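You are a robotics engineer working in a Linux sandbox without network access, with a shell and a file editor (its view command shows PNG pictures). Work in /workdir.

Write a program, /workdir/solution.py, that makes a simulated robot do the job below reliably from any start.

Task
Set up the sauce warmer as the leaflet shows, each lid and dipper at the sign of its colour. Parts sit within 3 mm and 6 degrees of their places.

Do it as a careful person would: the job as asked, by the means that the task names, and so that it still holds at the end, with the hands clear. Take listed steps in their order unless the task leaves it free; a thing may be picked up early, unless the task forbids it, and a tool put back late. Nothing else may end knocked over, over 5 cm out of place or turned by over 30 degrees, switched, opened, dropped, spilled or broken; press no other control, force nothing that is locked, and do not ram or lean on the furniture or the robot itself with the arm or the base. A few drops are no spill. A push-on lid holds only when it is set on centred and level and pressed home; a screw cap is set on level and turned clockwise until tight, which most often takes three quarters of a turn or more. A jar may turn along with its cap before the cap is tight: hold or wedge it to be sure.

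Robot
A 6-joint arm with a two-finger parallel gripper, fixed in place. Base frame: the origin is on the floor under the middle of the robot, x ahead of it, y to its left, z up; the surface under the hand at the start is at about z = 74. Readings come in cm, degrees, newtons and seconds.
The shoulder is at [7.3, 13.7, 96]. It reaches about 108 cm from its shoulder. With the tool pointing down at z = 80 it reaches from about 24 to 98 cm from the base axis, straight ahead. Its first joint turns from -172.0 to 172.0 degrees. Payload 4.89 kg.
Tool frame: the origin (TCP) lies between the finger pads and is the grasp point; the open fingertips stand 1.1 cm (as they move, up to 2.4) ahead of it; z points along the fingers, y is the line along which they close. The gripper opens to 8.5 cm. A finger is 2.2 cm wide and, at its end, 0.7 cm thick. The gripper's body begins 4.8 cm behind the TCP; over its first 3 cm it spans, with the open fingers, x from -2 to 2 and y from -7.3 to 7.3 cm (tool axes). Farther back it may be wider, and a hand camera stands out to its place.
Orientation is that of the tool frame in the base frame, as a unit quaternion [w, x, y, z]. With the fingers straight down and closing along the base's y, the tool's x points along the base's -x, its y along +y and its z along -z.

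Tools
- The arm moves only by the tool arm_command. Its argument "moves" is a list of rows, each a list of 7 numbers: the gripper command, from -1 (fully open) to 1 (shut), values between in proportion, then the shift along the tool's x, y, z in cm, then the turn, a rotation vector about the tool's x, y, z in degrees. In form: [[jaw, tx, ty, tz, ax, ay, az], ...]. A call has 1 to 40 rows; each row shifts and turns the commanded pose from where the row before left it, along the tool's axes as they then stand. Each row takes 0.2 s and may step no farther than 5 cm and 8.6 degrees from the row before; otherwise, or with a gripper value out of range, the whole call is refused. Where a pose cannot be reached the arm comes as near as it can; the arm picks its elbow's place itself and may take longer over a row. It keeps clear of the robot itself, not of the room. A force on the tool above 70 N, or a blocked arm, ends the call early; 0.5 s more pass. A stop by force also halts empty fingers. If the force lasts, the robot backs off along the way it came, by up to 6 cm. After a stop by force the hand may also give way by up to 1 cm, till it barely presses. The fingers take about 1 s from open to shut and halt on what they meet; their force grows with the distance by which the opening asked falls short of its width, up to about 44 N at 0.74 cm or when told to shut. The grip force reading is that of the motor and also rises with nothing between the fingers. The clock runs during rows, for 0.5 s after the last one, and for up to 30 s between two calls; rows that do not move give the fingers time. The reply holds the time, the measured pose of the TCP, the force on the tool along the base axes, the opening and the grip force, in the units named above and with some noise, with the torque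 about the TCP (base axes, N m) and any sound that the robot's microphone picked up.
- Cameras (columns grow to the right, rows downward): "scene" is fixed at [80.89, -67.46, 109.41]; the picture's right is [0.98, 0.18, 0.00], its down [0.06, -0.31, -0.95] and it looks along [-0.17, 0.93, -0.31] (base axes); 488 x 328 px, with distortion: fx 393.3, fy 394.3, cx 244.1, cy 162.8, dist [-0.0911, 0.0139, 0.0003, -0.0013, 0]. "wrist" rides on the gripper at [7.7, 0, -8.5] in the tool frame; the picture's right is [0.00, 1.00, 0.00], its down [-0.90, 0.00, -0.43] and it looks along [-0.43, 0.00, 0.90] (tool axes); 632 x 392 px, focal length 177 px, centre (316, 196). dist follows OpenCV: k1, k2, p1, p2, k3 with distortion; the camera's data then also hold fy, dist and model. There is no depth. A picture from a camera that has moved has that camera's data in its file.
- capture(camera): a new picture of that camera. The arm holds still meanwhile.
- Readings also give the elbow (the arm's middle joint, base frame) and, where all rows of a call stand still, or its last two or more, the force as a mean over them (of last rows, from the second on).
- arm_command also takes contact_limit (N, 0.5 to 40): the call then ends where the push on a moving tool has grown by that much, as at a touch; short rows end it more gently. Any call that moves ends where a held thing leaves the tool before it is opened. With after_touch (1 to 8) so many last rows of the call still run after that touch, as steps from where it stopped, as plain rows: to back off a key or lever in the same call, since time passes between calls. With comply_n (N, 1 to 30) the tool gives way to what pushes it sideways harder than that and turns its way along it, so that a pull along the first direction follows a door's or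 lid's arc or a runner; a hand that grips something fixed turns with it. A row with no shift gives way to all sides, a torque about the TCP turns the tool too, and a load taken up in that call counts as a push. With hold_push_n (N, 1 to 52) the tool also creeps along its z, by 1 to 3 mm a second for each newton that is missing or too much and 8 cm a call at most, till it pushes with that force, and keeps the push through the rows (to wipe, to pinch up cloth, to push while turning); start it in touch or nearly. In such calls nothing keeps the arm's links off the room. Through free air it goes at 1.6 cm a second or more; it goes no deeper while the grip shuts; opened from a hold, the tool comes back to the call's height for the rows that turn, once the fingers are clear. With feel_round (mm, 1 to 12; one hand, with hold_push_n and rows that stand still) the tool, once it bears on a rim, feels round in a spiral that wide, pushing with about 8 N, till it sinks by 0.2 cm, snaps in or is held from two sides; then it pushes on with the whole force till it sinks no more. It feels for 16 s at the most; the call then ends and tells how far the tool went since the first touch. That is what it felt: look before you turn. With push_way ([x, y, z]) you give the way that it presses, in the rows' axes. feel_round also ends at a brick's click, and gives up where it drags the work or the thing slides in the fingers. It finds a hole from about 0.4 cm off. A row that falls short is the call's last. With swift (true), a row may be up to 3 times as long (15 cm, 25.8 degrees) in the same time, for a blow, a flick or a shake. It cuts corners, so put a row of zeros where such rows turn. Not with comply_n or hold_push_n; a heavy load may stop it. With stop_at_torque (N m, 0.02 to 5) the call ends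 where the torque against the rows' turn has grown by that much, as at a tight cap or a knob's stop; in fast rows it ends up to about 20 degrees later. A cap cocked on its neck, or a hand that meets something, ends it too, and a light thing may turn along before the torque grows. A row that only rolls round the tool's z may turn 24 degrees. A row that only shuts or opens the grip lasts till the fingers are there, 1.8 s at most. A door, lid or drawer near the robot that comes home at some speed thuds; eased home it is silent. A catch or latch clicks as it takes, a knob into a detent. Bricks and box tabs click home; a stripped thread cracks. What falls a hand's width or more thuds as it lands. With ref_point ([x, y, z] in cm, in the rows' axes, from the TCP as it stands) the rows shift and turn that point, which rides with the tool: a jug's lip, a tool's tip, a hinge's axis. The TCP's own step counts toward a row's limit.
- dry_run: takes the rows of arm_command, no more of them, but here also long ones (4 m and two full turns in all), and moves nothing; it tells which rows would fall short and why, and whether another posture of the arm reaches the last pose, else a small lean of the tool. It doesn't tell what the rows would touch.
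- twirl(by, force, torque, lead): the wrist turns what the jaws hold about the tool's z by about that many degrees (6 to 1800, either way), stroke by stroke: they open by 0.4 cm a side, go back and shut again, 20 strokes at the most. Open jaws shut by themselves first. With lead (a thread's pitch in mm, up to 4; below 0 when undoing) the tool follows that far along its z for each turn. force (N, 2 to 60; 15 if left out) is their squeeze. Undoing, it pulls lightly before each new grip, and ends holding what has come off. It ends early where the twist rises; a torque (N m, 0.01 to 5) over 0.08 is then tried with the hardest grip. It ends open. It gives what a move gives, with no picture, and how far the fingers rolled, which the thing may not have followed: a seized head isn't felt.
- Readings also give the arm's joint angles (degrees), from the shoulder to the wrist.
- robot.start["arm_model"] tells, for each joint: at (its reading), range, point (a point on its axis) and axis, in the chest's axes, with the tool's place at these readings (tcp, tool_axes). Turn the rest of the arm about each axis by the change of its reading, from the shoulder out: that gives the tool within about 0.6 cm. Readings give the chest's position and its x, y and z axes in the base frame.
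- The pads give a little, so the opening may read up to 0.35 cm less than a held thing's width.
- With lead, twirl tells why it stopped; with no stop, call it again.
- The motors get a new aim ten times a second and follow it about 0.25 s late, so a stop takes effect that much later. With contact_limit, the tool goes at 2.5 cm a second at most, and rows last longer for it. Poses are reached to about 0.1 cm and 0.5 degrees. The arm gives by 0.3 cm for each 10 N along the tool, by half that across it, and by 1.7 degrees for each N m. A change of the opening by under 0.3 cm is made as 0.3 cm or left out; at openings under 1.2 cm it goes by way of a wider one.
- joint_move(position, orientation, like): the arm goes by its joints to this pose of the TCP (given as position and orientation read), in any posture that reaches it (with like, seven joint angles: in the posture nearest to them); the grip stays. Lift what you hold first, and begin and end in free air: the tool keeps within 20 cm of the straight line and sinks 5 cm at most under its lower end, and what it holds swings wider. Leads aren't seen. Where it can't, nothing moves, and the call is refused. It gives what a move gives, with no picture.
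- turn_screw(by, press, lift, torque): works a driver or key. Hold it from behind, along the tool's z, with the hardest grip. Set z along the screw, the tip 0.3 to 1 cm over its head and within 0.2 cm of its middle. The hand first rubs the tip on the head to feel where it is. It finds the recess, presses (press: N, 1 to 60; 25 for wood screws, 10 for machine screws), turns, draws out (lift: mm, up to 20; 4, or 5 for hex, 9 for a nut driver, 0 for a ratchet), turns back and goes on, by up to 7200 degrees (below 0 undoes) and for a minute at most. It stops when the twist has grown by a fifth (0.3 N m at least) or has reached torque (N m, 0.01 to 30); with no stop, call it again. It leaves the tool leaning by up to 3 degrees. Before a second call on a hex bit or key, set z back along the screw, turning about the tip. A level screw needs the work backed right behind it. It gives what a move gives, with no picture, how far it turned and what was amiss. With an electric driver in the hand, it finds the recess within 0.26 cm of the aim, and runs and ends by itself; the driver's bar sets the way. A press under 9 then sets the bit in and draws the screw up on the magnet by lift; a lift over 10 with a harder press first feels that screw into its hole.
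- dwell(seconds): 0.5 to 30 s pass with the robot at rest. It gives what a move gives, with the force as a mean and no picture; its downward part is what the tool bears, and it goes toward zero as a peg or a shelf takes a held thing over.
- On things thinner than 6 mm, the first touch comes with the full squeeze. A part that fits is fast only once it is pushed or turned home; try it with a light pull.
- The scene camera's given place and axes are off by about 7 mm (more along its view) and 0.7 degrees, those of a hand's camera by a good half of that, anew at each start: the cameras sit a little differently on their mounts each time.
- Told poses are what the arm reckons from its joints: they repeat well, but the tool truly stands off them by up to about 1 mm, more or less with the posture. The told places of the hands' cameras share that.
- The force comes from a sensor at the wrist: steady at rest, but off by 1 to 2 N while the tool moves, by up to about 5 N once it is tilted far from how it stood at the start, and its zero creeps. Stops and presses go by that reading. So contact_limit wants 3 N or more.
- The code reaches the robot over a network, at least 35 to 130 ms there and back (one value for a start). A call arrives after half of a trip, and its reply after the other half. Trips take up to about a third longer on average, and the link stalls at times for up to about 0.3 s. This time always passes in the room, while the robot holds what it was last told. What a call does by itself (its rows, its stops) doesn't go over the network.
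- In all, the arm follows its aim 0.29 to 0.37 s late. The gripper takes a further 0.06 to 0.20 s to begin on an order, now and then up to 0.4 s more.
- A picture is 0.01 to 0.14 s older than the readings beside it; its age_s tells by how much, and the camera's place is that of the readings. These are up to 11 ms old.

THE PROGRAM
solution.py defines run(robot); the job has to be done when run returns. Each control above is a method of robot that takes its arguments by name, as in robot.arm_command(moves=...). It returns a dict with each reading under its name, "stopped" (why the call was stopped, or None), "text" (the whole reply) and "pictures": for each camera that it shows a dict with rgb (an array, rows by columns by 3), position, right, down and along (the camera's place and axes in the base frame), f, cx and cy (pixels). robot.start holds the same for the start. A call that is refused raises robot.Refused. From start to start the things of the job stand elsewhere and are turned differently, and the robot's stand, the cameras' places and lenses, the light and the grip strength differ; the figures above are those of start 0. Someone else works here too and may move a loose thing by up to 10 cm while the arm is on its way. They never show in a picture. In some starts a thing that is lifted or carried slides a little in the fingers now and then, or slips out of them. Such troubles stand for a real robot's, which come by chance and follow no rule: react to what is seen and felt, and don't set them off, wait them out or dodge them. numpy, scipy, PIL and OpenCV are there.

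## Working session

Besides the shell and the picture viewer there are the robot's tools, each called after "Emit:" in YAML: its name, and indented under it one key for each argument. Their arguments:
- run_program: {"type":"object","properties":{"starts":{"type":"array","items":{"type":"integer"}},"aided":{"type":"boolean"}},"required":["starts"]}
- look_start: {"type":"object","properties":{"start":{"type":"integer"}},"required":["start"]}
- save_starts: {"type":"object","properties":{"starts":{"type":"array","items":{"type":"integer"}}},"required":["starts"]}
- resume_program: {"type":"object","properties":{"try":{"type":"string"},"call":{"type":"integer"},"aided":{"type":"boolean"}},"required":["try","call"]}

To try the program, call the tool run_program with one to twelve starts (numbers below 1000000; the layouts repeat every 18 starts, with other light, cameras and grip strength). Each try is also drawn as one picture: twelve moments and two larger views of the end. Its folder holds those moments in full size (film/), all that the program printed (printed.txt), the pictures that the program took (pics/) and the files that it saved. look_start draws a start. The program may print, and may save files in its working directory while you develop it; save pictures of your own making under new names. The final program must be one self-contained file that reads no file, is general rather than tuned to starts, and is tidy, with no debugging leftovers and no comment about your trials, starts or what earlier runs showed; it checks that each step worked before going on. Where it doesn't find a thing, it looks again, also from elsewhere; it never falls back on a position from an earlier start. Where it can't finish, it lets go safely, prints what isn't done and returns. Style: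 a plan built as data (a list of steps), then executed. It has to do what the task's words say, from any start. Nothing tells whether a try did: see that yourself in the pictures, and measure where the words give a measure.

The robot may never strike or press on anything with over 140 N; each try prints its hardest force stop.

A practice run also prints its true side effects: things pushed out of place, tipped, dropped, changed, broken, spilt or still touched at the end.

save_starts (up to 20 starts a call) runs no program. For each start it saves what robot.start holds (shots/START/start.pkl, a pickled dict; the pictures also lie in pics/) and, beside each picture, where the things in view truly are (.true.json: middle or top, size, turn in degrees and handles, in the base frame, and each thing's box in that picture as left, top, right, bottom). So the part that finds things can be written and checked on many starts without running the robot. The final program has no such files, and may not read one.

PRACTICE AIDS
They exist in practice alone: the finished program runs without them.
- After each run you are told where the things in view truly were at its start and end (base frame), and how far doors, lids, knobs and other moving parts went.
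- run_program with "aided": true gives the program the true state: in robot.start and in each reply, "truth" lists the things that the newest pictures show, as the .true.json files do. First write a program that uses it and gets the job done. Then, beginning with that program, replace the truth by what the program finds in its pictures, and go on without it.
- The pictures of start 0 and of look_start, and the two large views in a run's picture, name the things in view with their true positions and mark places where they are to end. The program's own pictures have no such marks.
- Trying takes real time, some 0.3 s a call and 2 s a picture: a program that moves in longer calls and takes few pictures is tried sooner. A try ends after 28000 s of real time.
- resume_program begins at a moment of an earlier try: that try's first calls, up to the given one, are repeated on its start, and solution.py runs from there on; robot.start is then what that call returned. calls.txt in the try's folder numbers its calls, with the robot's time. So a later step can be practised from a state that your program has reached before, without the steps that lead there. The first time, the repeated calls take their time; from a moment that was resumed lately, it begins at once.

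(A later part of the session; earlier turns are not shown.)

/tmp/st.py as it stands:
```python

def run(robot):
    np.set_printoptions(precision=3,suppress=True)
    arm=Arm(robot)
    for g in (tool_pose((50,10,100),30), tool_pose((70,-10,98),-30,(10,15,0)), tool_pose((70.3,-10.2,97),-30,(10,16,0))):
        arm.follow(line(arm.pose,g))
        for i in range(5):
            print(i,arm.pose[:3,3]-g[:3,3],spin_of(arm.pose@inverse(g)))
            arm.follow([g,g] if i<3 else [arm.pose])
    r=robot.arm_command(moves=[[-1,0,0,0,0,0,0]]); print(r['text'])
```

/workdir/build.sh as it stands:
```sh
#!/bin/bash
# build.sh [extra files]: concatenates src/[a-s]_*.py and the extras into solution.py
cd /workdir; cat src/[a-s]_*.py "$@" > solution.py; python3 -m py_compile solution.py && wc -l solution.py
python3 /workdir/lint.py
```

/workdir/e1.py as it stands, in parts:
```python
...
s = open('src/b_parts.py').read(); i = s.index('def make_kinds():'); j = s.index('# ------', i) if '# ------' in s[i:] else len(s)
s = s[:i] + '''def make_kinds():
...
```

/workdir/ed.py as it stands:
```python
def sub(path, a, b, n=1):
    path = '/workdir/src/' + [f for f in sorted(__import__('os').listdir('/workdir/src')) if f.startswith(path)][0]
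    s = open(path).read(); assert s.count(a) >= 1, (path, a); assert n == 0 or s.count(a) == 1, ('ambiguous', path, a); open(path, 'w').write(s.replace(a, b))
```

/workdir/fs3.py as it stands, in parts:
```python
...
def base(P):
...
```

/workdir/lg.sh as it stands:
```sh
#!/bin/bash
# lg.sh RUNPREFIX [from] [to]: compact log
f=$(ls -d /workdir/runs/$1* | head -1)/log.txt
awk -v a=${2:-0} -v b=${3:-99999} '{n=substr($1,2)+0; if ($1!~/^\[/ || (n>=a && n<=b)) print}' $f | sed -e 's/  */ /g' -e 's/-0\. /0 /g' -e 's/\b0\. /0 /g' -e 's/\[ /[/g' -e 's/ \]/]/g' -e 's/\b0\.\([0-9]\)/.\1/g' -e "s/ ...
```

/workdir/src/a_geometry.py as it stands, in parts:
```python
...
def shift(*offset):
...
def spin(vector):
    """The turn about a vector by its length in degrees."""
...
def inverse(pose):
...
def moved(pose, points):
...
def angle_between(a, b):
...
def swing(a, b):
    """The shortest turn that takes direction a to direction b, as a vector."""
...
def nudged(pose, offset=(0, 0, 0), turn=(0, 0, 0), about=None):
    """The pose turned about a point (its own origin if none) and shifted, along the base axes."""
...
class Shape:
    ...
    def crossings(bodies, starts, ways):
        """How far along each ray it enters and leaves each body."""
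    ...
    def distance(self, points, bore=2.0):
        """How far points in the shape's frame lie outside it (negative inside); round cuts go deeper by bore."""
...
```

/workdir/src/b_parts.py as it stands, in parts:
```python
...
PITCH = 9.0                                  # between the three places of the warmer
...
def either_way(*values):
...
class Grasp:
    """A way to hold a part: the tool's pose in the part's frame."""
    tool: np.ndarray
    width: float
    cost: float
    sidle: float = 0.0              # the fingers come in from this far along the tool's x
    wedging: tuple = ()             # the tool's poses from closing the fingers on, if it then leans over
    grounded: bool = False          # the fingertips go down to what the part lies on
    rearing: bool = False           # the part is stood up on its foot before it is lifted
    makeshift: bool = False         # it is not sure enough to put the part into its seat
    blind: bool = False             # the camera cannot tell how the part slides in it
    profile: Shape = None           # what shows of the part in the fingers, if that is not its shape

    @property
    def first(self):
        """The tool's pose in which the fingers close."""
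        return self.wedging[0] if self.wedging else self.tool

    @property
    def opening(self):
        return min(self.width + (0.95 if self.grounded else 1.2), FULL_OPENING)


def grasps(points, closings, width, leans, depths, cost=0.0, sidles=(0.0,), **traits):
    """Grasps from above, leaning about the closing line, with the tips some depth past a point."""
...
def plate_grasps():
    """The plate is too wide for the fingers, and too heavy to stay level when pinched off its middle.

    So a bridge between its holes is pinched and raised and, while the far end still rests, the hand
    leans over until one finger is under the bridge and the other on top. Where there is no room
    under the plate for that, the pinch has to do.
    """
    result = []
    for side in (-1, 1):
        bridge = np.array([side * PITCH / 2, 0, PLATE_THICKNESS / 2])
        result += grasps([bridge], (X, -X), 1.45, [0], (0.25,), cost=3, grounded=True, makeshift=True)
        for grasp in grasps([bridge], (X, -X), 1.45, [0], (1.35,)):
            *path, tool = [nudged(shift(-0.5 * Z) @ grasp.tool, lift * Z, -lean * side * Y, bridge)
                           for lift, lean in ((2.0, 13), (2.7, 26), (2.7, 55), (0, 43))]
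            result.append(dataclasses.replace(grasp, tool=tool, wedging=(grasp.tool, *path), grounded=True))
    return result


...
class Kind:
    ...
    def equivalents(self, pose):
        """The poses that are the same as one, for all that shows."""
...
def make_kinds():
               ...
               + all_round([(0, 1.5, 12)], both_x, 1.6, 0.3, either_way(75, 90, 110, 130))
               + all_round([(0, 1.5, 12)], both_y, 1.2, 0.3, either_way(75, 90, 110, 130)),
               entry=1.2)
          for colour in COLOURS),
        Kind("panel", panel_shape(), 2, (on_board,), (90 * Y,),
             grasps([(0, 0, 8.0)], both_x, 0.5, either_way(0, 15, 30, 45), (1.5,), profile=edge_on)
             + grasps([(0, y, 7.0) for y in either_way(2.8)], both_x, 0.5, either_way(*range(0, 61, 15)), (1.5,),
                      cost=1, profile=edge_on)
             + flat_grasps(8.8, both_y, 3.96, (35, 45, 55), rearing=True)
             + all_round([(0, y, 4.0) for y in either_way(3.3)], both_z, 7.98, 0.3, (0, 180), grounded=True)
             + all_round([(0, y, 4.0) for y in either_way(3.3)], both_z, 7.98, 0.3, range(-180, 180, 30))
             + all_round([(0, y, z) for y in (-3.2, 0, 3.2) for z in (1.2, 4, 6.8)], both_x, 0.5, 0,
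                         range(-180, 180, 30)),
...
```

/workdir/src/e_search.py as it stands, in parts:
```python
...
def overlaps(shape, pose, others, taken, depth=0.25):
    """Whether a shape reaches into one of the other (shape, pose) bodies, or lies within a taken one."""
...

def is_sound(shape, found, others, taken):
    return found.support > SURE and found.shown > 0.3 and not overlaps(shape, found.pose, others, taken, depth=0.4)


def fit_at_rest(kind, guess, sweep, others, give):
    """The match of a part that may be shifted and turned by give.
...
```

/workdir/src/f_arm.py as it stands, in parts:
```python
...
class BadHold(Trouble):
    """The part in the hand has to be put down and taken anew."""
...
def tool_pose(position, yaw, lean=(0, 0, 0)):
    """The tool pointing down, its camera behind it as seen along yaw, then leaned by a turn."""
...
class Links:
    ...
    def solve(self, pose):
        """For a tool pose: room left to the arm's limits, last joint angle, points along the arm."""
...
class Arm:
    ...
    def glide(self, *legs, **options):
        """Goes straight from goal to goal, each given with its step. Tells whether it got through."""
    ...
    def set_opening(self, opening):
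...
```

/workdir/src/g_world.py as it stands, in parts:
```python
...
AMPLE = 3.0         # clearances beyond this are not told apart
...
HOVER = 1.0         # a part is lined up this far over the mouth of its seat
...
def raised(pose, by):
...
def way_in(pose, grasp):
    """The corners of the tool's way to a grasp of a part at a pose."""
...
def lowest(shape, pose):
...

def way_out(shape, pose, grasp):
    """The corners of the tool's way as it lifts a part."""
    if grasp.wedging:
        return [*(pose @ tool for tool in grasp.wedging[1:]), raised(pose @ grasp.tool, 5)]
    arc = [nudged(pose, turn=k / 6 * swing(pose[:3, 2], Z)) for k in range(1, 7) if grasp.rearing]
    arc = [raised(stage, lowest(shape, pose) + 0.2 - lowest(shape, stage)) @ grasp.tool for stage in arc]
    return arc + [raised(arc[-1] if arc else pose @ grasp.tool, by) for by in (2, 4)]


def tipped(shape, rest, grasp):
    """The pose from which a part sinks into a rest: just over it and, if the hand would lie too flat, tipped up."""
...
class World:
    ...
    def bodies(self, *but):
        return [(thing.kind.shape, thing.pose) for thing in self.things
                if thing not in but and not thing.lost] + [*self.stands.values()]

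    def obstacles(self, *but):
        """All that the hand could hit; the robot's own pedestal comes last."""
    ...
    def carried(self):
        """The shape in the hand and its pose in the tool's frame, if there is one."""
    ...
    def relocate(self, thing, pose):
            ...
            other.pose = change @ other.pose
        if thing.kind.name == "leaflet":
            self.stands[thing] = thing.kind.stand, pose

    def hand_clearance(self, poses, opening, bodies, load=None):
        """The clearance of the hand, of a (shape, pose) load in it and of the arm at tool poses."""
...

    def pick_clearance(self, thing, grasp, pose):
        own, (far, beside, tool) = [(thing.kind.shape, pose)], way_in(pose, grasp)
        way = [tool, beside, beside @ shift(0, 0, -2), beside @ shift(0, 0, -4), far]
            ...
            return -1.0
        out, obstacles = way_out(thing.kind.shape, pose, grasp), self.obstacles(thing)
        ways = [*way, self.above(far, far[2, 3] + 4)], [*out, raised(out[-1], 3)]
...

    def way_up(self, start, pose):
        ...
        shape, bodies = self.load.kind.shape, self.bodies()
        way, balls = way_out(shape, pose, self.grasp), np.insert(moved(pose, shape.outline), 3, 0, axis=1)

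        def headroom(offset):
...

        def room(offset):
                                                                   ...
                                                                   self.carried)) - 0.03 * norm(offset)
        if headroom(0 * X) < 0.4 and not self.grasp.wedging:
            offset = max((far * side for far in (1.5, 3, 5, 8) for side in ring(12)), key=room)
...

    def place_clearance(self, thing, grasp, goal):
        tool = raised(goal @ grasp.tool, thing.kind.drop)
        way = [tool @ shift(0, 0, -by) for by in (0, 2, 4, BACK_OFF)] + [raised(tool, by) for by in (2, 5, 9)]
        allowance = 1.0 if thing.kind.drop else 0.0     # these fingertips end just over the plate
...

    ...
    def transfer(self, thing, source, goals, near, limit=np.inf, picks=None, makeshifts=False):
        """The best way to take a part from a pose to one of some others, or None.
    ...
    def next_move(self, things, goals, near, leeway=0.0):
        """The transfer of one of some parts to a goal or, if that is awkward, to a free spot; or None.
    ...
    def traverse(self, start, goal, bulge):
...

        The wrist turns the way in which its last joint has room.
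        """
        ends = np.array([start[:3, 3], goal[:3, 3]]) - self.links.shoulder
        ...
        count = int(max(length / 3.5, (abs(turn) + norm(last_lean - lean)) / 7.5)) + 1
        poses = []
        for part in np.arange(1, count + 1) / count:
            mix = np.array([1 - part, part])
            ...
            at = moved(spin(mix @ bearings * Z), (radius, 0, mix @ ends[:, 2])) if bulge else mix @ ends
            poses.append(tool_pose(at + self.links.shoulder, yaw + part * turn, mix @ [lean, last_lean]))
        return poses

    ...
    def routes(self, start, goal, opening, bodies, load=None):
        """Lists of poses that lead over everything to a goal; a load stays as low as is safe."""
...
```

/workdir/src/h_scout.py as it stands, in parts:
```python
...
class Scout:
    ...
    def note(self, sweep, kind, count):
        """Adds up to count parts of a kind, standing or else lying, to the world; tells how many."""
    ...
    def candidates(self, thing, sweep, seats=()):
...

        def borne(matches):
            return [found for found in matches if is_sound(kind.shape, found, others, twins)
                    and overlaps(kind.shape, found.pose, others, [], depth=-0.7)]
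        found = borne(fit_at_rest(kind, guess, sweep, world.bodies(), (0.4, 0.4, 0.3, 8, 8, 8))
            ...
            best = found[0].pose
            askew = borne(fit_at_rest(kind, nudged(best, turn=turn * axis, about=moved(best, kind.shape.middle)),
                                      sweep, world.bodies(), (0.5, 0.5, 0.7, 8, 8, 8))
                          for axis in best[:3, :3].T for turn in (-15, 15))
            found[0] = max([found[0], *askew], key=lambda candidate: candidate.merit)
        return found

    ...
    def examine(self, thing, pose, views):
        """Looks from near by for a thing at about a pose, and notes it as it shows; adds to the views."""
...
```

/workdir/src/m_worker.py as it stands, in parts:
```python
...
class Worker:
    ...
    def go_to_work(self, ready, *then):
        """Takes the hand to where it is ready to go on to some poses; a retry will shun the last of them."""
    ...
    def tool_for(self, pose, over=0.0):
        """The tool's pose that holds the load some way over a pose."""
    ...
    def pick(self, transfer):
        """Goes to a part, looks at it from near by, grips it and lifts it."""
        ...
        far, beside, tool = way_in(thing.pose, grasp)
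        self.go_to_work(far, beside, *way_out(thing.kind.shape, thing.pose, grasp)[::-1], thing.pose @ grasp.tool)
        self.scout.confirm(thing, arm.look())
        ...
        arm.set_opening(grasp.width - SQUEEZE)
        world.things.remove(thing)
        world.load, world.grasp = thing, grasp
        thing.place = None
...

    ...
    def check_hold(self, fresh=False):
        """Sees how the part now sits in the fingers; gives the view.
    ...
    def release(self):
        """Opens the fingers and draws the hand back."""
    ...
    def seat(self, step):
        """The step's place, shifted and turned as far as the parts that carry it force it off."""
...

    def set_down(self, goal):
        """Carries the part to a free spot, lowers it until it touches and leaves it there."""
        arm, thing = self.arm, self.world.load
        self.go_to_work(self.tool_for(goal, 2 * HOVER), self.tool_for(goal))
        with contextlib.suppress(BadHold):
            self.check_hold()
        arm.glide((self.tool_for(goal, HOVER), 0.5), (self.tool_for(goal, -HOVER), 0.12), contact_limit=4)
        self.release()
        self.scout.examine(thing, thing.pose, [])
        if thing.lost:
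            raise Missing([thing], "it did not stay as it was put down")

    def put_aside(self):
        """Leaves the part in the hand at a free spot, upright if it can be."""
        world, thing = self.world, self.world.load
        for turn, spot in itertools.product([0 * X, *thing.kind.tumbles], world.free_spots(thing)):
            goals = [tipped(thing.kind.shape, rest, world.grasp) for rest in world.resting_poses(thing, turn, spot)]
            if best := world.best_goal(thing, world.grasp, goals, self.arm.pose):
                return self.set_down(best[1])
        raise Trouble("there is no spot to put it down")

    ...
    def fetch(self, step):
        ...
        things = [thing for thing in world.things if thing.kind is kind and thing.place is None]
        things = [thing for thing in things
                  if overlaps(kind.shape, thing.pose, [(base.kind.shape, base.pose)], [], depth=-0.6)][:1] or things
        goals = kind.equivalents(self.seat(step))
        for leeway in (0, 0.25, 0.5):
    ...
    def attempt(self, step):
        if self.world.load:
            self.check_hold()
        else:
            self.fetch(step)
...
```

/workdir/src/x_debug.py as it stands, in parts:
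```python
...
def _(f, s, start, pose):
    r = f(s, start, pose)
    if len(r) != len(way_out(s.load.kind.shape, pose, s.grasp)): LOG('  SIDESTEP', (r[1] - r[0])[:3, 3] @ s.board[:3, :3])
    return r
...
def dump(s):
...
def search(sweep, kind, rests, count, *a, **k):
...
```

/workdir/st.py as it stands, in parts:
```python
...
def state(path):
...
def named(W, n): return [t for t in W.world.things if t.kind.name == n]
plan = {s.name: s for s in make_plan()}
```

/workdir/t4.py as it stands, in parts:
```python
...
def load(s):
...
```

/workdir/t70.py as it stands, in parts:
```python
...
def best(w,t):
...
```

```bash
cd /workdir; ./lg.sh 046_start9 | cut -c1-150 | head -70
```

```text
[336] 3.6228039605001143 -6.008884311798994
[336] 12.603305092492342 10.841865898839057
[336] 3.6228039605001143 -6.008884311798994
[336] 12.603305092492342 10.841865898839057
[336] 12.603305092492342 10.84186589883905
[336] 3.6228039605001143 -6.00888431179898
[336] 12.603305092492342 10.84186589883905
[336] 3.6228039605001143 -6.00888431179898
[337] Traceback (most recent call last):
 File "solution.py", line 2402, in run
 try: _run(_Robot(robot, pickle.load(open('/workdir/' + _RES, 'rb'))['start'] if _RES else robot.start))
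 ~~~~^^^^^^^^^^^^^^^^^^^^^^^^^^^^^^^^^^^^^^^^^^^^^^^^^^^^^^^^^^^^^^^^^^^^^^^^^^^^^^^^^^^^^^^^^^^^^^
 File "solution.py", line 2426, in _run
 far, beside, tool = way_in(P, g); travel(arm, world, far)
 ~~~~~~^^^^^^^^^^^^^^^^^
 File "solution.py", line 1682, in travel
 raise Trouble("there is no clear route")
<run_path>.Trouble: there is no clear route

[337] END 6s real, cpu 6s, clock 575.7
```

View /workdir/runs/046_start9/film.png

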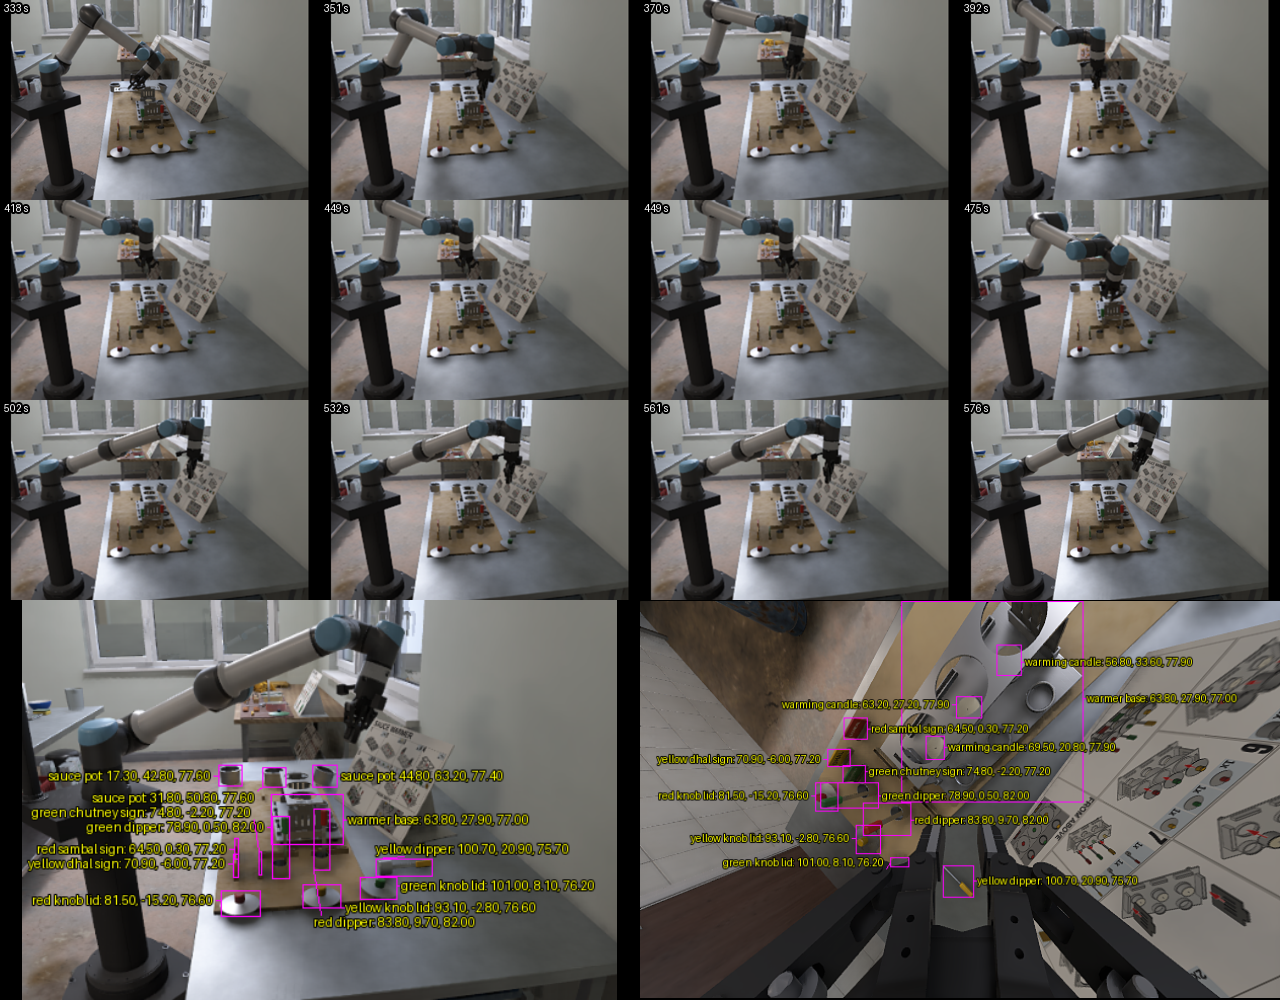

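```bash
cd /workdir && python3 - <<'E'
from ed import sub
sub('y_', "    def F(tag):", """    arm.note(robot.r.start); arm.set_opening(2.4); arm.glide((arm.pose @ shift(0, 0, -8), 2))
    W.scout.examine(t, t.pose, [])
    def F(tag):""")
sub('y_', "room = min(arm.links.solve(p)[0] for p in arc)", "room = min(arm.links.solve(p)[0] for p in arc) + 10 * world.pick_clearance(t, g, P) + world.hand_clearance([way_in(P, g)[0]], 2.4, world.obstacles())")
E
./build.sh src/x_debug.py src/y_exp.py
```

```text
2451 solution.py
long lines: []
```

Emit:
resume_program:
  try: "044_start9"
  call: 181
  aided: true

```text
start 9: the program crashed; ended at 413 s after 28 calls; force stops 0; side effects: none; picture: runs/047_start9/film.png
truly, at the start (base frame, cm): warmer base middle [63.8, 27.9, 77.0], turned -45.0 degrees; warming candle middle [43.2, 16.4, 76.1], turned 130.0 degrees; sauce pot middle [17.3, 42.8, 77.6], turned -55.0 degrees; yellow knob lid middle [93.1, -2.8, 76.6], turned -92.0 degrees; yellow dipper middle [100.7, 20.9, 75.7], turned -42.0 degrees; yellow dhal sign middle [70.9, -6.0, 77.2], turned -45.0 degrees; warming candle middle [48.3, 22.3, 76.1], turned -48.0 degrees; sauce pot middle [31.8, 50.8, 77.6], turned -45.0 degrees; green knob lid middle [101.0, 8.1, 76.2], turned 101.0 degrees; green dipper middle [78.9, 0.5, 82.0], turned -17.0 degrees; green chutney sign middle [74.8, -2.2, 77.2], turned -45.0 degrees; warming candle middle [66.1, -9.5, 75.7], turned -25.0 degrees; sauce pot middle [44.8, 63.2, 77.4], turned -78.0 degrees; red knob lid middle [81.5, -15.2, 76.6], turned 8.0 degrees; red dipper middle [83.8, 9.7, 82.0], turned 8.0 degrees; red sambal sign middle [64.5, 0.3, 77.2], turned -45.0 degrees
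truly, at the end (base frame, cm): warmer base middle [63.8, 27.9, 77.0], turned -45.0 degrees; warming candle middle [63.2, 27.2, 77.9], turned 144.0 degrees; sauce pot middle [17.3, 42.8, 77.6], turned -55.0 degrees; yellow knob lid middle [93.1, -2.8, 76.6], turned -92.0 degrees; yellow dipper middle [100.7, 20.9, 75.7], turned -42.0 degrees; yellow dhal sign middle [70.9, -6.0, 77.2], turned -45.0 degrees; warming candle middle [56.8, 33.6, 77.9], turned -48.0 degrees; sauce pot middle [31.8, 50.8, 77.6], turned -45.0 degrees; green knob lid middle [101.0, 8.1, 76.2], turned 101.0 degrees; green dipper middle [78.9, 0.5, 82.0], turned -17.0 degrees; green chutney sign middle [74.8, -2.2, 77.2], turned -45.0 degrees; sauce pot middle [44.8, 63.2, 77.4], turned -78.0 degrees; red knob lid middle [81.5, -15.2, 76.6], turned 8.0 degrees; red dipper middle [83.8, 9.7, 82.0], turned 8.0 degrees; red sambal sign middle [64.5, 0.3, 77.2], turned -45.0 degrees; end panel middle [53.1, 37.1, 81.4], turned -45.0 degrees
Traceback (most recent call last):
  File "solution.py", line 2402, in run
    try: _run(_Robot(robot, pickle.load(open('/workdir/' + _RES, 'rb'))['start'] if _RES else robot.start))
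         ~~~~^^^^^^^^^^^^^^^^^^^^^^^^^^^^^^^^^^^^^^^^^^^^^^^^^^^^^^^^^^^^^^^^^^^^^^^^^^^^^^^^^^^^^^^^^^^^^^
  File "solution.py", line 2437, in _run
    W.check_hold()
    ~~~~~~~~~~~~^^
  File "solution.py", line 2271, in <lambda>
    f = getattr(cls, name); setattr(cls, name, lambda s, *a, **k: g(f, s, *a, **k))
                                                                  ~^^^^^^^^^^^^^^^
  File "solution.py", line 2287, in _
    h0 = s.world.carried[1]; v = f(s, **k); b = s.arm.pose @ h0; t = s.world.load; c, v.carried = v.carried, []; p = c[0][1]; m = match(s.world.grasp.profile or t.kind.shape, p, [v], s.world.bodies()); keep('hold', t, [v], b, p); v.carried = c
                                 ~^^^^^^^^
  File "solution.py", line 1973, in check_hold
    held, glance = world.carried[1], self.glance()
                                     ~~~~~~~~~~~^^
  File "solution.py", line 1964, in glance
    raise Trouble("it slipped out of the fingers")
<run_path>.Trouble: it slipped out of the fingers
```

```bash
cd /workdir; ./lg.sh 047_start9 | cut -c1-150 | head -70
```

```text
[347] search plate 3 [] 2s
[347] search plate 26 ['e0.74 c1.0 s1.1'] 102s
[347] cands []
[347] examine plate False e0.06 c1.0 s1.4 [0 0 -0.] [0 0 0.] 
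[347] 3.6228039605001143 2.270248946485273
[347] 12.603305092492342 19.208211449860478
[347] 3.6228039605001143 2.270248946485273
[347] 12.603305092492342 19.208211449860478
[347] 12.603305092492342 19.208211449860478
[347] 3.6228039605001143 2.270248946485287
[347] 12.603305092492342 19.208211449860478
[347] 3.6228039605001143 2.270248946485287
[354] gripped w .72 F [.2 -1. -.2] T [-.15 .07 0] None
[354] [-4.5 .01 8.99]
[356] tilt 5 True w .72 F [0 -.2 -.7] T [-.06 .04 -.01] None
[358] tilt 12 True w .72 F [.2 -.7 .1] T [-.14 .05 .03] None
[360] tilt 25 True w .72 F [-.1 -2.9 .2] T [-.34 .25 .14] None
[362] tilt 40 True w .72 F [0 -3.2 .5] T [-.35 .19 .22] None
[364] tilt 55 True w .72 F [-.9 -3.7 1.6] T [-.3 .09 .27] None
[364] Traceback (most recent call last):
 File "solution.py", line 2402, in run
 try: _run(_Robot(robot, pickle.load(open('/workdir/' + _RES, 'rb'))['start'] if _RES else robot.start))
 ~~~~^^^^^^^^^^^^^^^^^^^^^^^^^^^^^^^^^^^^^^^^^^^^^^^^^^^^^^^^^^^^^^^^^^^^^^^^^^^^^^^^^^^^^^^^^^^^^^
 File "solution.py", line 2437, in _run
 W.check_hold()
 ~~~~~~~~~~~~^^
 File "solution.py", line 2271, in <lambda>
 f = getattr(cls, name); setattr(cls, name, lambda s, *a, **k: g(f, s, *a, **k))
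 ~^^^^^^^^^^^^^^^
 File "solution.py", line 2287, in _
 h0 = s.world.carried[1]; v = f(s, **k); b = s.arm.pose @ h0; t = s.world.load; c, v.carried = v.carried, []; p = c[0][1]; m = match(s.world.grasp.pro
 ~^^^^^^^^
 File "solution.py", line 1973, in check_hold
 held, glance = world.carried[1], self.glance()
 ~~~~~~~~~~~^^
 File "solution.py", line 1964, in glance
 raise Trouble("it slipped out of the fingers")
<run_path>.Trouble: it slipped out of the fingers

[364] END 152s real, cpu 105s, clock 413.4
```

```bash
cd /workdir && python3 - <<'E'
from ed import sub
sub('y_', """    arm.note(robot.r.start); arm.set_opening(2.4); arm.glide((arm.pose @ shift(0, 0, -8), 2))
    W.scout.examine(t, t.pose, [])
""", """    goal = world.board @ shift(-2, -10, 0)
    T = world.transfer(t, t.pose, [raised(g, 1.5) for g in t.kind.equivalents(goal)], arm.pose)
    W.pick(T); W.set_down(T.goal); dump(W)
""")
sub('y_', "if y > 9 and (best", "if (best")
E
echo runs/044_start9/state170.pkl > resume.txt; ./build.sh src/x_debug.py src/y_exp.py
```

```text
2452 solution.py
long lines: []
```

Emit:
resume_program:
  try: "044_start9"
  call: 170
  aided: true

```text
start 9: the program crashed; ended at 308 s after 0 calls; force stops 0; side effects: none; picture: runs/048_start9/film.png
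truly, at the start (base frame, cm): warmer base middle [63.8, 27.9, 77.0], turned -45.0 degrees; warming candle middle [43.2, 16.4, 76.1], turned 130.0 degrees; sauce pot middle [17.3, 42.8, 77.6], turned -55.0 degrees; yellow knob lid middle [93.1, -2.8, 76.6], turned -92.0 degrees; yellow dipper middle [100.7, 20.9, 75.7], turned -42.0 degrees; yellow dhal sign middle [70.9, -6.0, 77.2], turned -45.0 degrees; warming candle middle [48.3, 22.3, 76.1], turned -48.0 degrees; sauce pot middle [31.8, 50.8, 77.6], turned -45.0 degrees; green knob lid middle [101.0, 8.1, 76.2], turned 101.0 degrees; green dipper middle [78.9, 0.5, 82.0], turned -17.0 degrees; green chutney sign middle [74.8, -2.2, 77.2], turned -45.0 degrees; warming candle middle [66.1, -9.5, 75.7], turned -25.0 degrees; sauce pot middle [44.8, 63.2, 77.4], turned -78.0 degrees; red knob lid middle [81.5, -15.2, 76.6], turned 8.0 degrees; red dipper middle [83.8, 9.7, 82.0], turned 8.0 degrees; red sambal sign middle [64.5, 0.3, 77.2], turned -45.0 degrees
truly, at the end (base frame, cm): warmer base middle [63.8, 27.9, 77.0], turned -45.0 degrees; warming candle middle [63.2, 27.2, 77.9], turned 144.0 degrees; sauce pot middle [17.3, 42.8, 77.6], turned -55.0 degrees; yellow knob lid middle [93.1, -2.8, 76.6], turned -92.0 degrees; yellow dipper middle [100.7, 20.9, 75.7], turned -42.0 degrees; yellow dhal sign middle [70.9, -6.0, 77.2], turned -45.0 degrees; warming candle middle [56.8, 33.6, 77.9], turned -48.0 degrees; sauce pot middle [31.8, 50.8, 77.6], turned -45.0 degrees; green knob lid middle [101.0, 8.1, 76.2], turned 101.0 degrees; green dipper middle [78.9, 0.5, 82.0], turned -17.0 degrees; green chutney sign middle [74.8, -2.2, 77.2], turned -45.0 degrees; warming candle middle [69.5, 20.8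, 77.9], turned 6.0 degrees; sauce pot middle [44.8, 63.2, 77.4], turned -78.0 degrees; red knob lid middle [81.5, -15.2, 76.6], turned 8.0 degrees; red dipper middle [83.8, 9.7, 82.0], turned 8.0 degrees; red sambal sign middle [64.5, 0.3, 77.2], turned -45.0 degrees
Traceback (most recent call last):
  File "solution.py", line 2402, in run
    try: _run(_Robot(robot, pickle.load(open('/workdir/' + _RES, 'rb'))['start'] if _RES else robot.start))
         ~~~~^^^^^^^^^^^^^^^^^^^^^^^^^^^^^^^^^^^^^^^^^^^^^^^^^^^^^^^^^^^^^^^^^^^^^^^^^^^^^^^^^^^^^^^^^^^^^^
  File "solution.py", line 2413, in _run
    W.pick(T); W.set_down(T.goal); dump(W)
    ~~~~~~^^^
  File "solution.py", line 2271, in <lambda>
    f = getattr(cls, name); setattr(cls, name, lambda s, *a, **k: g(f, s, *a, **k))
                                                                  ~^^^^^^^^^^^^^^^
  File "solution.py", line 2297, in _
    g = T.grasp; a, b = T.source @ g.tool, T.goal @ g.tool
        ^^^^^^^
AttributeError: 'NoneType' object has no attribute 'grasp'
```

```bash
cd /workdir; ./lg.sh 048_start9 | cut -c1-150 | head -70
```

```text
[170] Traceback (most recent call last):
 File "solution.py", line 2402, in run
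 try: _run(_Robot(robot, pickle.load(open('/workdir/' + _RES, 'rb'))['start'] if _RES else robot.start))
 ~~~~^^^^^^^^^^^^^^^^^^^^^^^^^^^^^^^^^^^^^^^^^^^^^^^^^^^^^^^^^^^^^^^^^^^^^^^^^^^^^^^^^^^^^^^^^^^^^^
 File "solution.py", line 2413, in _run
 W.pick(T); W.set_down(T.goal); dump(W)
 ~~~~~~^^^
 File "solution.py", line 2271, in <lambda>
 f = getattr(cls, name); setattr(cls, name, lambda s, *a, **k: g(f, s, *a, **k))
 ~^^^^^^^^^^^^^^^
 File "solution.py", line 2297, in _
 g = T.grasp; a, b = T.source @ g.tool, T.goal @ g.tool
 ^^^^^^^
AttributeError: 'NoneType' object has no attribute 'grasp'

[170] END 0s real, cpu 1s, clock 307.9
```

```bash
cd /workdir && python3 - <<'E'
from st import *
W=state('runs/044_start9/state170.pkl'); w=W.world
t=named(W,'plate')[0]
for u in w.things: print(u.kind.name, moved(inverse(w.board),u.middle).round(1))
for x,y in ((-2,-10),(0,-11),(-2,-11.5)):
  for h in (1.5,2.2,3):
    goal = w.board @ shift(x, y, 0)
    T = w.transfer(t, t.pose, [raised(g, h) for g in t.kind.equivalents(goal)], W.arm.pose); print(x,y,h,T and T.cost)
E
```

```text
base [-0.   6.5  2. ]
leaflet [-4.8 32.1 12.3]
plate [-25.5  -0.    1.7]
pot [-38.4  18.    2.4]
pot [-38.8  -0.    2.6]
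pot [-43.4 -15.9   2.6]
red lid [ 43.  -11.5   1.5]
green lid [40.3 18.8  1.1]
yellow lid [42.4  5.5  1.5]
red sign [ 19.9 -12.5   2.2]
green sign [29.  -7.   2.2]
yellow sign [ 29.  -12.5   2.2]
red dipper [26.9  7.8  7. ]
green dipper [30.  -2.2  7. ]
yellow dipper [31.  27.7  0.8]
candle [-9.   5.6  2.9]
candle [0.  5.5 2.9]
candle [9.  5.5 2.9]
panel [-14.    5.5   6.4]
panel [14.   5.5  6.4]
-2 -10 1.5 None
-2 -10 2.2 None
-2 -10 3 4.112090102127353
0 -11 1.5 None
0 -11 2.2 None
0 -11 3 4.108119911233267
-2 -11.5 1.5 None
-2 -11.5 2.2 None
-2 -11.5 3 4.109786651518164
```

```bash
cd /workdir && sed -i 's/raised(g, 1.5) for g/raised(g, 3) for g/' src/y_exp.py && ./build.sh src/x_debug.py src/y_exp.py
```

```text
2452 solution.py
long lines: []
```

Emit:
resume_program:
  try: "044_start9"
  call: 170
  aided: true

```text
start 9: the program ran to its end; ended at 426 s after 62 calls; force stops 0; side effects: none; picture: runs/049_start9/film.png
truly, at the start (base frame, cm): warmer base middle [63.8, 27.9, 77.0], turned -45.0 degrees; warming candle middle [43.2, 16.4, 76.1], turned 130.0 degrees; sauce pot middle [17.3, 42.8, 77.6], turned -55.0 degrees; yellow knob lid middle [93.1, -2.8, 76.6], turned -92.0 degrees; yellow dipper middle [100.7, 20.9, 75.7], turned -42.0 degrees; yellow dhal sign middle [70.9, -6.0, 77.2], turned -45.0 degrees; warming candle middle [48.3, 22.3, 76.1], turned -48.0 degrees; sauce pot middle [31.8, 50.8, 77.6], turned -45.0 degrees; green knob lid middle [101.0, 8.1, 76.2], turned 101.0 degrees; green dipper middle [78.9, 0.5, 82.0], turned -17.0 degrees; green chutney sign middle [74.8, -2.2, 77.2], turned -45.0 degrees; warming candle middle [66.1, -9.5, 75.7], turned -25.0 degrees; sauce pot middle [44.8, 63.2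, 77.4], turned -78.0 degrees; red knob lid middle [81.5, -15.2, 76.6], turned 8.0 degrees; red dipper middle [83.8, 9.7, 82.0], turned 8.0 degrees; red sambal sign middle [64.5, 0.3, 77.2], turned -45.0 degrees
truly, at the end (base frame, cm): warmer base middle [63.8, 27.9, 77.0], turned -45.0 degrees; sauce pot middle [17.3, 42.8, 77.6], turned -55.0 degrees; yellow knob lid middle [93.1, -2.8, 76.6], turned -92.0 degrees; yellow dipper middle [100.7, 20.9, 75.7], turned -42.0 degrees; yellow dhal sign middle [70.9, -6.0, 77.2], turned -45.0 degrees; warming candle middle [56.8, 33.6, 77.9], turned -48.0 degrees; sauce pot middle [31.8, 50.8, 77.6], turned -45.0 degrees; green knob lid middle [101.0, 8.1, 76.2], turned 101.0 degrees; green dipper middle [78.9, 0.5, 82.0], turned -17.0 degrees; green chutney sign middle [74.8, -2.2, 77.2], turned -45.0 degrees; warming candle middle [69.5, 20.8, 77.9], turned 6.0 degrees; sauce pot middle [44.8, 63.2, 77.4], turned -78.0 degrees; red knob lid middle [81.5, -15.2, 76.6], turned 8.0 degrees; red dipper middle [83.8, 9.7, 82.0], turned 8.0 degrees; red sambal sign middle [64.5, 0.3, 77.2], turned -45.0 degrees; end panel middle [53.2, 37.1, 81.4], turned -45.0 degrees
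```

```bash
cd /workdir; ./lg.sh 049_start9 | cut -c1-150 | head -70
```

```text
[170] : pick at [-25.5 0 1.7] tilt 0 cost 4.1 w1.45 lean 43/43 clr .7/.7 hid .3
[179] SLID w1.37 e0.87 c1.0 s0.2 [-.02 .08 .41] [0 -.5 -.2] 
[182] SLID w1.40 e0.90 c1.0 s0.2 [.09 -.15 .23] [-2.6 .2 .1] 
[194] cands ['e0.90 c1.0 s1.5 [-2.6 -10. .2] t0']
[194] examine plate True e0.90 c1.0 s1.5 [-.66 -.06 -1.93] [.1 .1 0] 
[194] -10.018731483002341 15.546664059154704
[194] -10.029947181483003 8.157456123582637
[194] -10.018731483002341 19.20062384334706
[194] -10.029947181483003 6.975766377408641
[194] -10.029947181483003 6.975766377408641
[194] -10.018731483002341 19.200623843347056
[194] -10.029947181483003 8.157456123582628
[194] -10.018731483002341 15.546664059154704
[201] gripped w 1.57 F [-.6 -.9 2.1] T [.01 .09 .11] None
[201] [-4.5 .08 2.29]
[203] tilt 5 True w 1.57 F [-.6 -.8 -3.7] T [.14 0 -.08] None
[205] tilt 12 True w 1.57 F [-.1 -.7 -4.7] T [.13 .16 -.03] None
[207] tilt 25 True w 1.57 F [-.9 .1 -4.1] T [.06 .03 -.05] None
[209] tilt 40 True w 1.57 F [-1.1 -.8 -4.6] T [.14 .06 -.17] None
[211] tilt 55 True w 1.57 F [-2.7 -1.7 -4.6] T [.25 .05 -.43] None
[212] SLID w1.57 e0.81 c1.0 s0.4 [-.04 .12 .29] [.2 -.4 .5] 
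[214] lift .5 True w 1.57 F [-2.1 -1.7 -4.9] T [.2 .12 -.35] None
[216] lift 1 True w 1.57 F [-2.1 -2.8 -4.8] T [.27 .17 -.46] None
[218] lift 2 True w 1.57 F [-2.6 -2.1 -5.4] T [.25 .16 -.45] None
[220] lift 4 True w 1.57 F [-2.1 -1.7 -5.3] T [.2 .17 -.34] None
[221] SLID w1.57 e0.83 c1.0 s0.4 [.02 -.02 -.02] [-.1 0 0] 
[223] shake True w 1.57 F [-1.9 -.7 -4.9] T [.11 .08 -.26] None
[224] SLID w1.57 e0.82 c1.0 s0.4 [.03 .01 .01] [-.1 0 .1] 
[226] shake True w 1.57 F [-2.8 -1.5 -4.2] T [.22 -.02 -.39] None
[227] SLID w1.57 e0.82 c1.0 s0.4 [-.05 0 0] [0 0 -.2] 
[229] air tilt 45 True w 1.57 F [-.9 -1.7 -4.8] T [.17 .2 -.2] None
[230] SLID w1.57 e0.83 c1.0 s0.4 [.02 .02 .08] [-1. .1 .1] 
[231] CMD {} stopped in row 5: the held thing left the tool| []
[232] air tilt 35 False w .56 F [-1.2 -1. .4] T [.16 -.01 -.15] None
[232] END 101s real, cpu 5s, clock 425.7
```

```bash
cd /workdir && python3 - <<'E'
from ed import sub
sub('b_', '''    rearing: bool = False           # the part is stood up on its foot before it is lifted
''', '''    rearing: tuple = ()             # the part is first turned up: about which point, and which way then points up
''')
sub('b_', "(35, 45, 55), rearing=True)", "(35, 45, 55), rearing=(0 * X, Z))")
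sub('b_', '''Where there is no room
    under the plate for that, the pinch has to do.
''', '''Where there is no room
    under the plate for that, it is raised on its far end until it is steep enough to hang in the pinch.
''')
sub('b_', '''        result += grasps([bridge], (X, -X), 1.45, [0], (0.25,), cost=3, grounded=True, makeshift=True)
''', '''        result += grasps([bridge], (X, -X), 1.45, [0], (0.25,), cost=3, grounded=True, makeshift=True,
                         rearing=(-side * 15.23 * X, moved(spin(side * 58 * Y), Z)))
''')
sub('g_', '''def way_out(shape, pose, grasp):
    """The corners of the tool's way as it lifts a part."""
    if grasp.wedging:
        return [*(pose @ tool for tool in grasp.wedging[1:]), raised(pose @ grasp.tool, 5)]
    arc = [nudged(pose, turn=k / 6 * swing(pose[:3, 2], Z)) for k in range(1, 7) if grasp.rearing]
    arc = [raised(stage, lowest(shape, pose) + 0.2 - lowest(shape, stage)) @ grasp.tool for stage in arc]
    return arc + [raised(arc[-1] if arc else pose @ grasp.tool, by) for by in (2, 4)]


''', '')
sub('g_', '''    def pick_clearance(self, thing, grasp, pose):
''', '''    def landed(self, thing, pose):
        """A pose of a part, raised or lowered till it is just over what lies under it."""
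        points, fall = moved(pose, thing.kind.shape.points), AMPLE
        for shape, at in self.obstacles(thing):
            enter, leave = shape.crossings(shape.solids, moved(inverse(at), points), -at[2:3, :3])
            fall = enter.min(where=(leave > enter) & (enter > -0.4), initial=fall)
        return raised(pose, 0.2 - fall)

    def way_out(self, thing, pose, grasp):
        """The corners of the tool's way as it lifts a part."""
        if grasp.wedging:
            return [*(pose @ tool for tool in grasp.wedging[1:]), raised(pose @ grasp.tool, 5)]
        stages = [pose]
        if grasp.rearing:
            pivot, up = grasp.rearing
            turn = swing(pose[:3, :3] @ up, Z) / 6
            for _ in range(6):
                stages.append(self.landed(thing, nudged(stages[-1], turn=turn, about=moved(stages[-1], pivot))))
        return [stage @ grasp.tool for stage in (*stages[1:], raised(stages[-1], 2), raised(stages[-1], 4))]

    def pick_clearance(self, thing, grasp, pose):
''')
sub('g_', "out, obstacles = way_out(thing.kind.shape, pose, grasp), self", "out, obstacles = self.way_out(thing, pose, grasp), self")
sub('g_', "way, balls = way_out(shape, pose, self.grasp), np", "way, balls = self.way_out(self.load, pose, self.grasp), np")
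sub('g_', "< 0.4 and not self.grasp.wedging:", "< 0.4 and not self.load.kind.heavy:")
sub('g_', '''        tool = raised(goal @ grasp.tool, thing.kind.drop)
''', '''        if thing.kind.heavy and grasp.rearing:
            return self.pick_clearance(thing, grasp, goal)
        tool = raised(goal @ grasp.tool, thing.kind.drop)
''')
sub('g_', '''        The wrist turns the way in which its last joint has room.
''', '''        The wrist turns the way in which its last joint has room. A heavy load keeps its slope as it does.
''')
sub('g_', '''        poses = []
        for part in np.arange(1, count + 1) / count:''', '''        poses, swivel = [], turn * Z * bool(self.load and self.load.kind.heavy)
        for part in np.arange(1, count + 1) / count:''')
sub('g_', '''            poses.append(tool_pose(at + self.links.shoulder, yaw + part * turn, mix @ [lean, last_lean]))
''', '''            leans = moved(spin(part * swivel), lean), moved(spin((part - 1) * swivel), last_lean)
            poses.append(tool_pose(at + self.links.shoulder, yaw + part * turn, mix @ leans))
''')
sub('g_', '''        return [(thing.kind.shape, thing.pose) for thing in self.things
                if thing not in but and not thing.lost] + [*self.stands.values()]
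''', '''        return ([(thing.kind.shape, thing.pose) for thing in self.things if thing not in but and not thing.lost]
                + [stand for thing, stand in self.stands.items() if not (thing.lost and thing.kind.name == "leaflet")])
''')
sub('h_', '''        if thing.kind.name == "leaflet":
            world.stands.pop(thing, None)
''', '')
sub('m_', "*way_out(thing.kind.shape, thing.pose, grasp)[::-1]", "*world.way_out(thing, thing.pose, grasp)[::-1]")
sub('m_', '''        world.things.remove(thing)
''', '''        if thing.kind.heavy and grasp.rearing:
            grasp = dataclasses.replace(grasp, tool=inverse(thing.pose) @ arm.pose)
        world.things.remove(thing)
''')
sub('m_', '''    def set_down(self, goal):
        """Carries the part to a free spot, lowers it until it touches and leaves it there."""
        arm, thing = self.arm, self.world.load
        self.go_to_work(self.tool_for(goal, 2 * HOVER), self.tool_for(goal))
        with contextlib.suppress(BadHold):
            self.check_hold()
        arm.glide((self.tool_for(goal, HOVER), 0.5), (self.tool_for(goal, -HOVER), 0.12), contact_limit=4)
        self.release()
''', '''    def set_down(self, goal):
        """Carries the part to a free spot, lowers it until it touches and leaves it there.

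        A heavy part goes down in the reverse of the way in which it would come up.
        """
        arm, world, thing = self.arm, self.world, self.world.load

        def way_down():
            over = world.way_out(thing, goal, world.grasp) if thing.kind.heavy else [self.tool_for(goal, 2 * HOVER)]
            return [*over[::-1], self.tool_for(goal)]
        self.go_to_work(*way_down())
        with contextlib.suppress(BadHold):
            self.check_hold()
        if thing.kind.heavy:
            arm.glide(*[(pose, 0.6) for pose in way_down()])
        else:
            arm.glide((self.tool_for(goal, HOVER), 0.5), (self.tool_for(goal, -HOVER), 0.12), contact_limit=4)
        self.release()
''')
sub('m_', '''            goals = [tipped(thing.kind.shape, rest, world.grasp) for rest''', '''            goals = [tipped(thing.kind.shape, rest, world.grasp) for rest''')
sub('m_', '''        if self.world.load:
            self.check_hold()
        else:''', '''        if self.world.load and self.world.grasp.makeshift:
            raise BadHold("it is held in a makeshift way")
        if self.world.load:
            self.check_hold()
        else:''')
sub('x_', "len(way_out(s.load.kind.shape, pose, s.grasp))", "len(s.way_out(s.load, pose, s.grasp))")
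# support by any edge point; aliases one hole apart
sub('e_', '''def is_sound(''', '''def touches(shape, pose, others):
    """Whether a shape lies on or against one of the other (shape, pose) bodies, or all but."""
    points = moved(pose, np.vstack([shape.outline, shape.points]))
    return any(body.distance(moved(inverse(at), points), 0).min() < 0.65 for body, at in others)


def is_sound(''')
sub('h_', '''            return [found for found in matches if is_sound(kind.shape, found, others, twins)
                    and overlaps(kind.shape, found.pose, others, [], depth=-0.7)]''', '''            return [found for found in matches
                    if is_sound(kind.shape, found, others, twins) and touches(kind.shape, found.pose, others)]''')
sub('m_', '''        things = [thing for thing in things
                  if overlaps(kind.shape, thing.pose, [(base.kind.shape, base.pose)], [], depth=-0.6)][:1] or things
''', '''        warmer = [(base.kind.shape, base.pose)]
        things = [thing for thing in things if touches(kind.shape, thing.pose, warmer)][:1] or things
''')
sub('h_', '''            askew = borne(fit_at_rest(kind, nudged(best, turn=turn * axis, about=moved(best, kind.shape.middle)),
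                                      sweep, world.bodies(), (0.5, 0.5, 0.7, 8, 8, 8))
                          for axis in best[:3, :3].T for turn in (-15, 15))
''', '''            guesses = [best @ shift(x * X) for x in either_way(PITCH)] if kind.name == "plate" else [
                nudged(best, turn=turn * axis, about=moved(best, kind.shape.middle))
                for axis in best[:3, :3].T for turn in (-15, 15)]
            askew = borne(fit_at_rest(kind, guess, sweep, world.bodies(), (0.5, 0.5, 0.7, 8, 8, 8)) for guess in guesses)
''')
E
./build.sh src/x_debug.py; cat > t71.py <<'E'
# routes for the plate (wedge, level traverse) from saved states
from st import *
import glob,re
seen=set()
for f in sorted(glob.glob('runs/0[3-4]*/log.txt'))[::-1]:
    m=re.search(r'\[(\d+)\] top plate: pick',open(f).read()); d=f[:-8]; L=int(d.split('start')[1])%18
    if not m or L in seen or not os.path.exists(f'{d}/state{m[1]}.pkl'): continue
    try: W=state(f'{d}/state{m[1]}.pkl')
    except Exception as e: print(d,e); continue
    seen.add(L); w=W.world; t=named(W,'plate')[0]
    T=w.next_move([t],t.kind.equivalents(W.seat(plan['top plate'])),W.arm.pose)
    start=w.way_out(t,T.source,T.grasp)[-1]; w.things.remove(t); w.load,w.grasp=t,T.grasp
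    goal=raised(T.goal@T.grasp.tool,3.2)
    r=next(w.routes(start,goal,1.4,w.obstacles(),w.carried),None)
    print(d,L,round(T.cost,1),r and (len(r),round(max(angle_between((p@w.carried[1])[:3,2],Z) for p in r),1),round(min(w.links.solve(p)[0] for p in r),1),round(max(p[2,3] for p in r),1)))
print(sorted(set(range(18))-seen))
E
python3 t71.py
```

```text
2440 solution.py
long lines: [1846]Traceback (most recent call last):
  File "/workdir/t71.py", line 7, in <module>
    if not m or L in seen or not os.path.exists(f'{d}/state{m[1]}.pkl'): continue
                                 ^^
NameError: name 'os' is not defined. Did you forget to import 'os'?
```

```bash
cd /workdir && python3 - <<'E'
from ed import sub
sub('h_', '''            askew = borne(fit_at_rest(kind, guess, sweep, world.bodies(), (0.5, 0.5, 0.7, 8, 8, 8)) for guess in guesses)
''', '''            askew = borne(fit_at_rest(kind, guess, sweep, world.bodies(), (0.5, 0.5, 0.7, 8, 8, 8))
                          for guess in guesses)
''')
E
./build.sh src/x_debug.py; sed -i 's/import glob,re/import glob,re,os/' t71.py; python3 t71.py; head -20 dev.py
```

```text
2441 solution.py
long lines: []
runs/045_start9 9 5.3 (13, np.float64(58.0), np.float64(2.4), np.float64(97.3))
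runs/044_start5 5 3.0 (25, np.float64(0.0), np.float64(10.6), np.float64(91.4))
runs/044_start16 16 3.0 (25, np.float64(0.0), np.float64(12.8), np.float64(91.3))
runs/044_start13 13 3.0 (25, np.float64(0.0), np.float64(11.0), np.float64(91.5))
runs/043_start15 15 3.0 (25, np.float64(0.0), np.float64(10.7), np.float64(91.4))
runs/042_start7 7 3.0 (25, np.float64(0.0), np.float64(11.9), np.float64(91.4))
runs/038_start30 12 3.0 (25, np.float64(0.0), np.float64(8.6), np.float64(91.4))
runs/038_start29 11 3.0 (25, np.float64(0.0), np.float64(11.3), np.float64(91.3))
runs/038_start26 8 3.0 (25, np.float64(0.0), np.float64(9.8), np.float64(91.5))
runs/038_start22 4 3.0 (25, np.float64(0.0), np.float64(10.4), np.float64(91.4))
runs/037_start35 17 3.1 (27, np.float64(0.0), np.float64(7.7), np.float64(89.9))
runs/037_start20 2 3.1 (27, np.float64(0.0), np.float64(5.8), np.float64(91.4))
runs/035_start32 14 3.1 (26, np.float64(0.3), np.float64(8.1), np.float64(91.3))
runs/035_start24 6 3.0 (25, np.float64(0.3), np.float64(12.4), np.float64(91.4))
runs/035_start21 3 3.0 (25, np.float64(0.3), np.float64(9.4), np.float64(91.4))
runs/033_start28 10 3.0 (25, np.float64(0.1), np.float64(12.8), np.float64(91.4))
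runs/033_start19 1 3.0 (25, np.float64(0.3), np.float64(12.9), np.float64(91.4))
runs/031_start0 0 3.1 (26, np.float64(0.3), np.float64(8.9), np.float64(91.4))
[]
import glob,pickle,sys,json,time
for f in sorted(glob.glob('/workdir/src/[a-s]_*.py')): exec(compile(open(f).read(),f,'exec'))
np.set_printoptions(precision=2,suppress=True,linewidth=160)
def loadpic(base):
    j=json.load(open(base+'.json')); j['rgb']=cv2.imread(base+'.png')[:,:,::-1].copy(); return j
def truth(s):
    T=[]
    for c in ('scene','wrist'):
        for t in json.load(open(f'/workdir/shots/{s%18}/pics/000_{c}.true.json'))['things']:
            if not any(u['centre']==t['centre'] for u in T): T.append(t)
    return T
def true_board(s):
    t=[t for t in truth(s) if t['name'].startswith('red sambal')][0]
    g=[t for t in truth(s) if t['name'].startswith('yellow dhal')][0]
    return shift(*t['centre'][:2],75)@spin(t['yaw']*Z)@shift(-20,12.5,0)
def overlay(v,bodies,s=4,pad=12,size=None,crop=True):
    uv=np.vstack([v.project(moved(pose,v.edges_of(shape,pose,[])[0]))[0] for shape,pose in bodies])
    if crop and len(uv): l,t_=np.maximum(uv.min(0)-pad,0).astype(int); r,b=(uv.max(0)+pad).astype(int)
    else: l=t_=0; r=b=1000
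    im=v.rgb[t_:b,l:r,::-1]
```

```bash
cd /workdir && cat > inject.txt <<'E'
{"p":{"plate":1},"n":3,"skip":["pot","lid","dipper","sign"],"seed":1,"at":[0.05,1.0]}
E
echo 6 > maxtrouble.txt; echo runs/044_start9/state170.pkl > resume.txt; ./build.sh src/x_debug.py
```

```text
2441 solution.py
long lines: []
```

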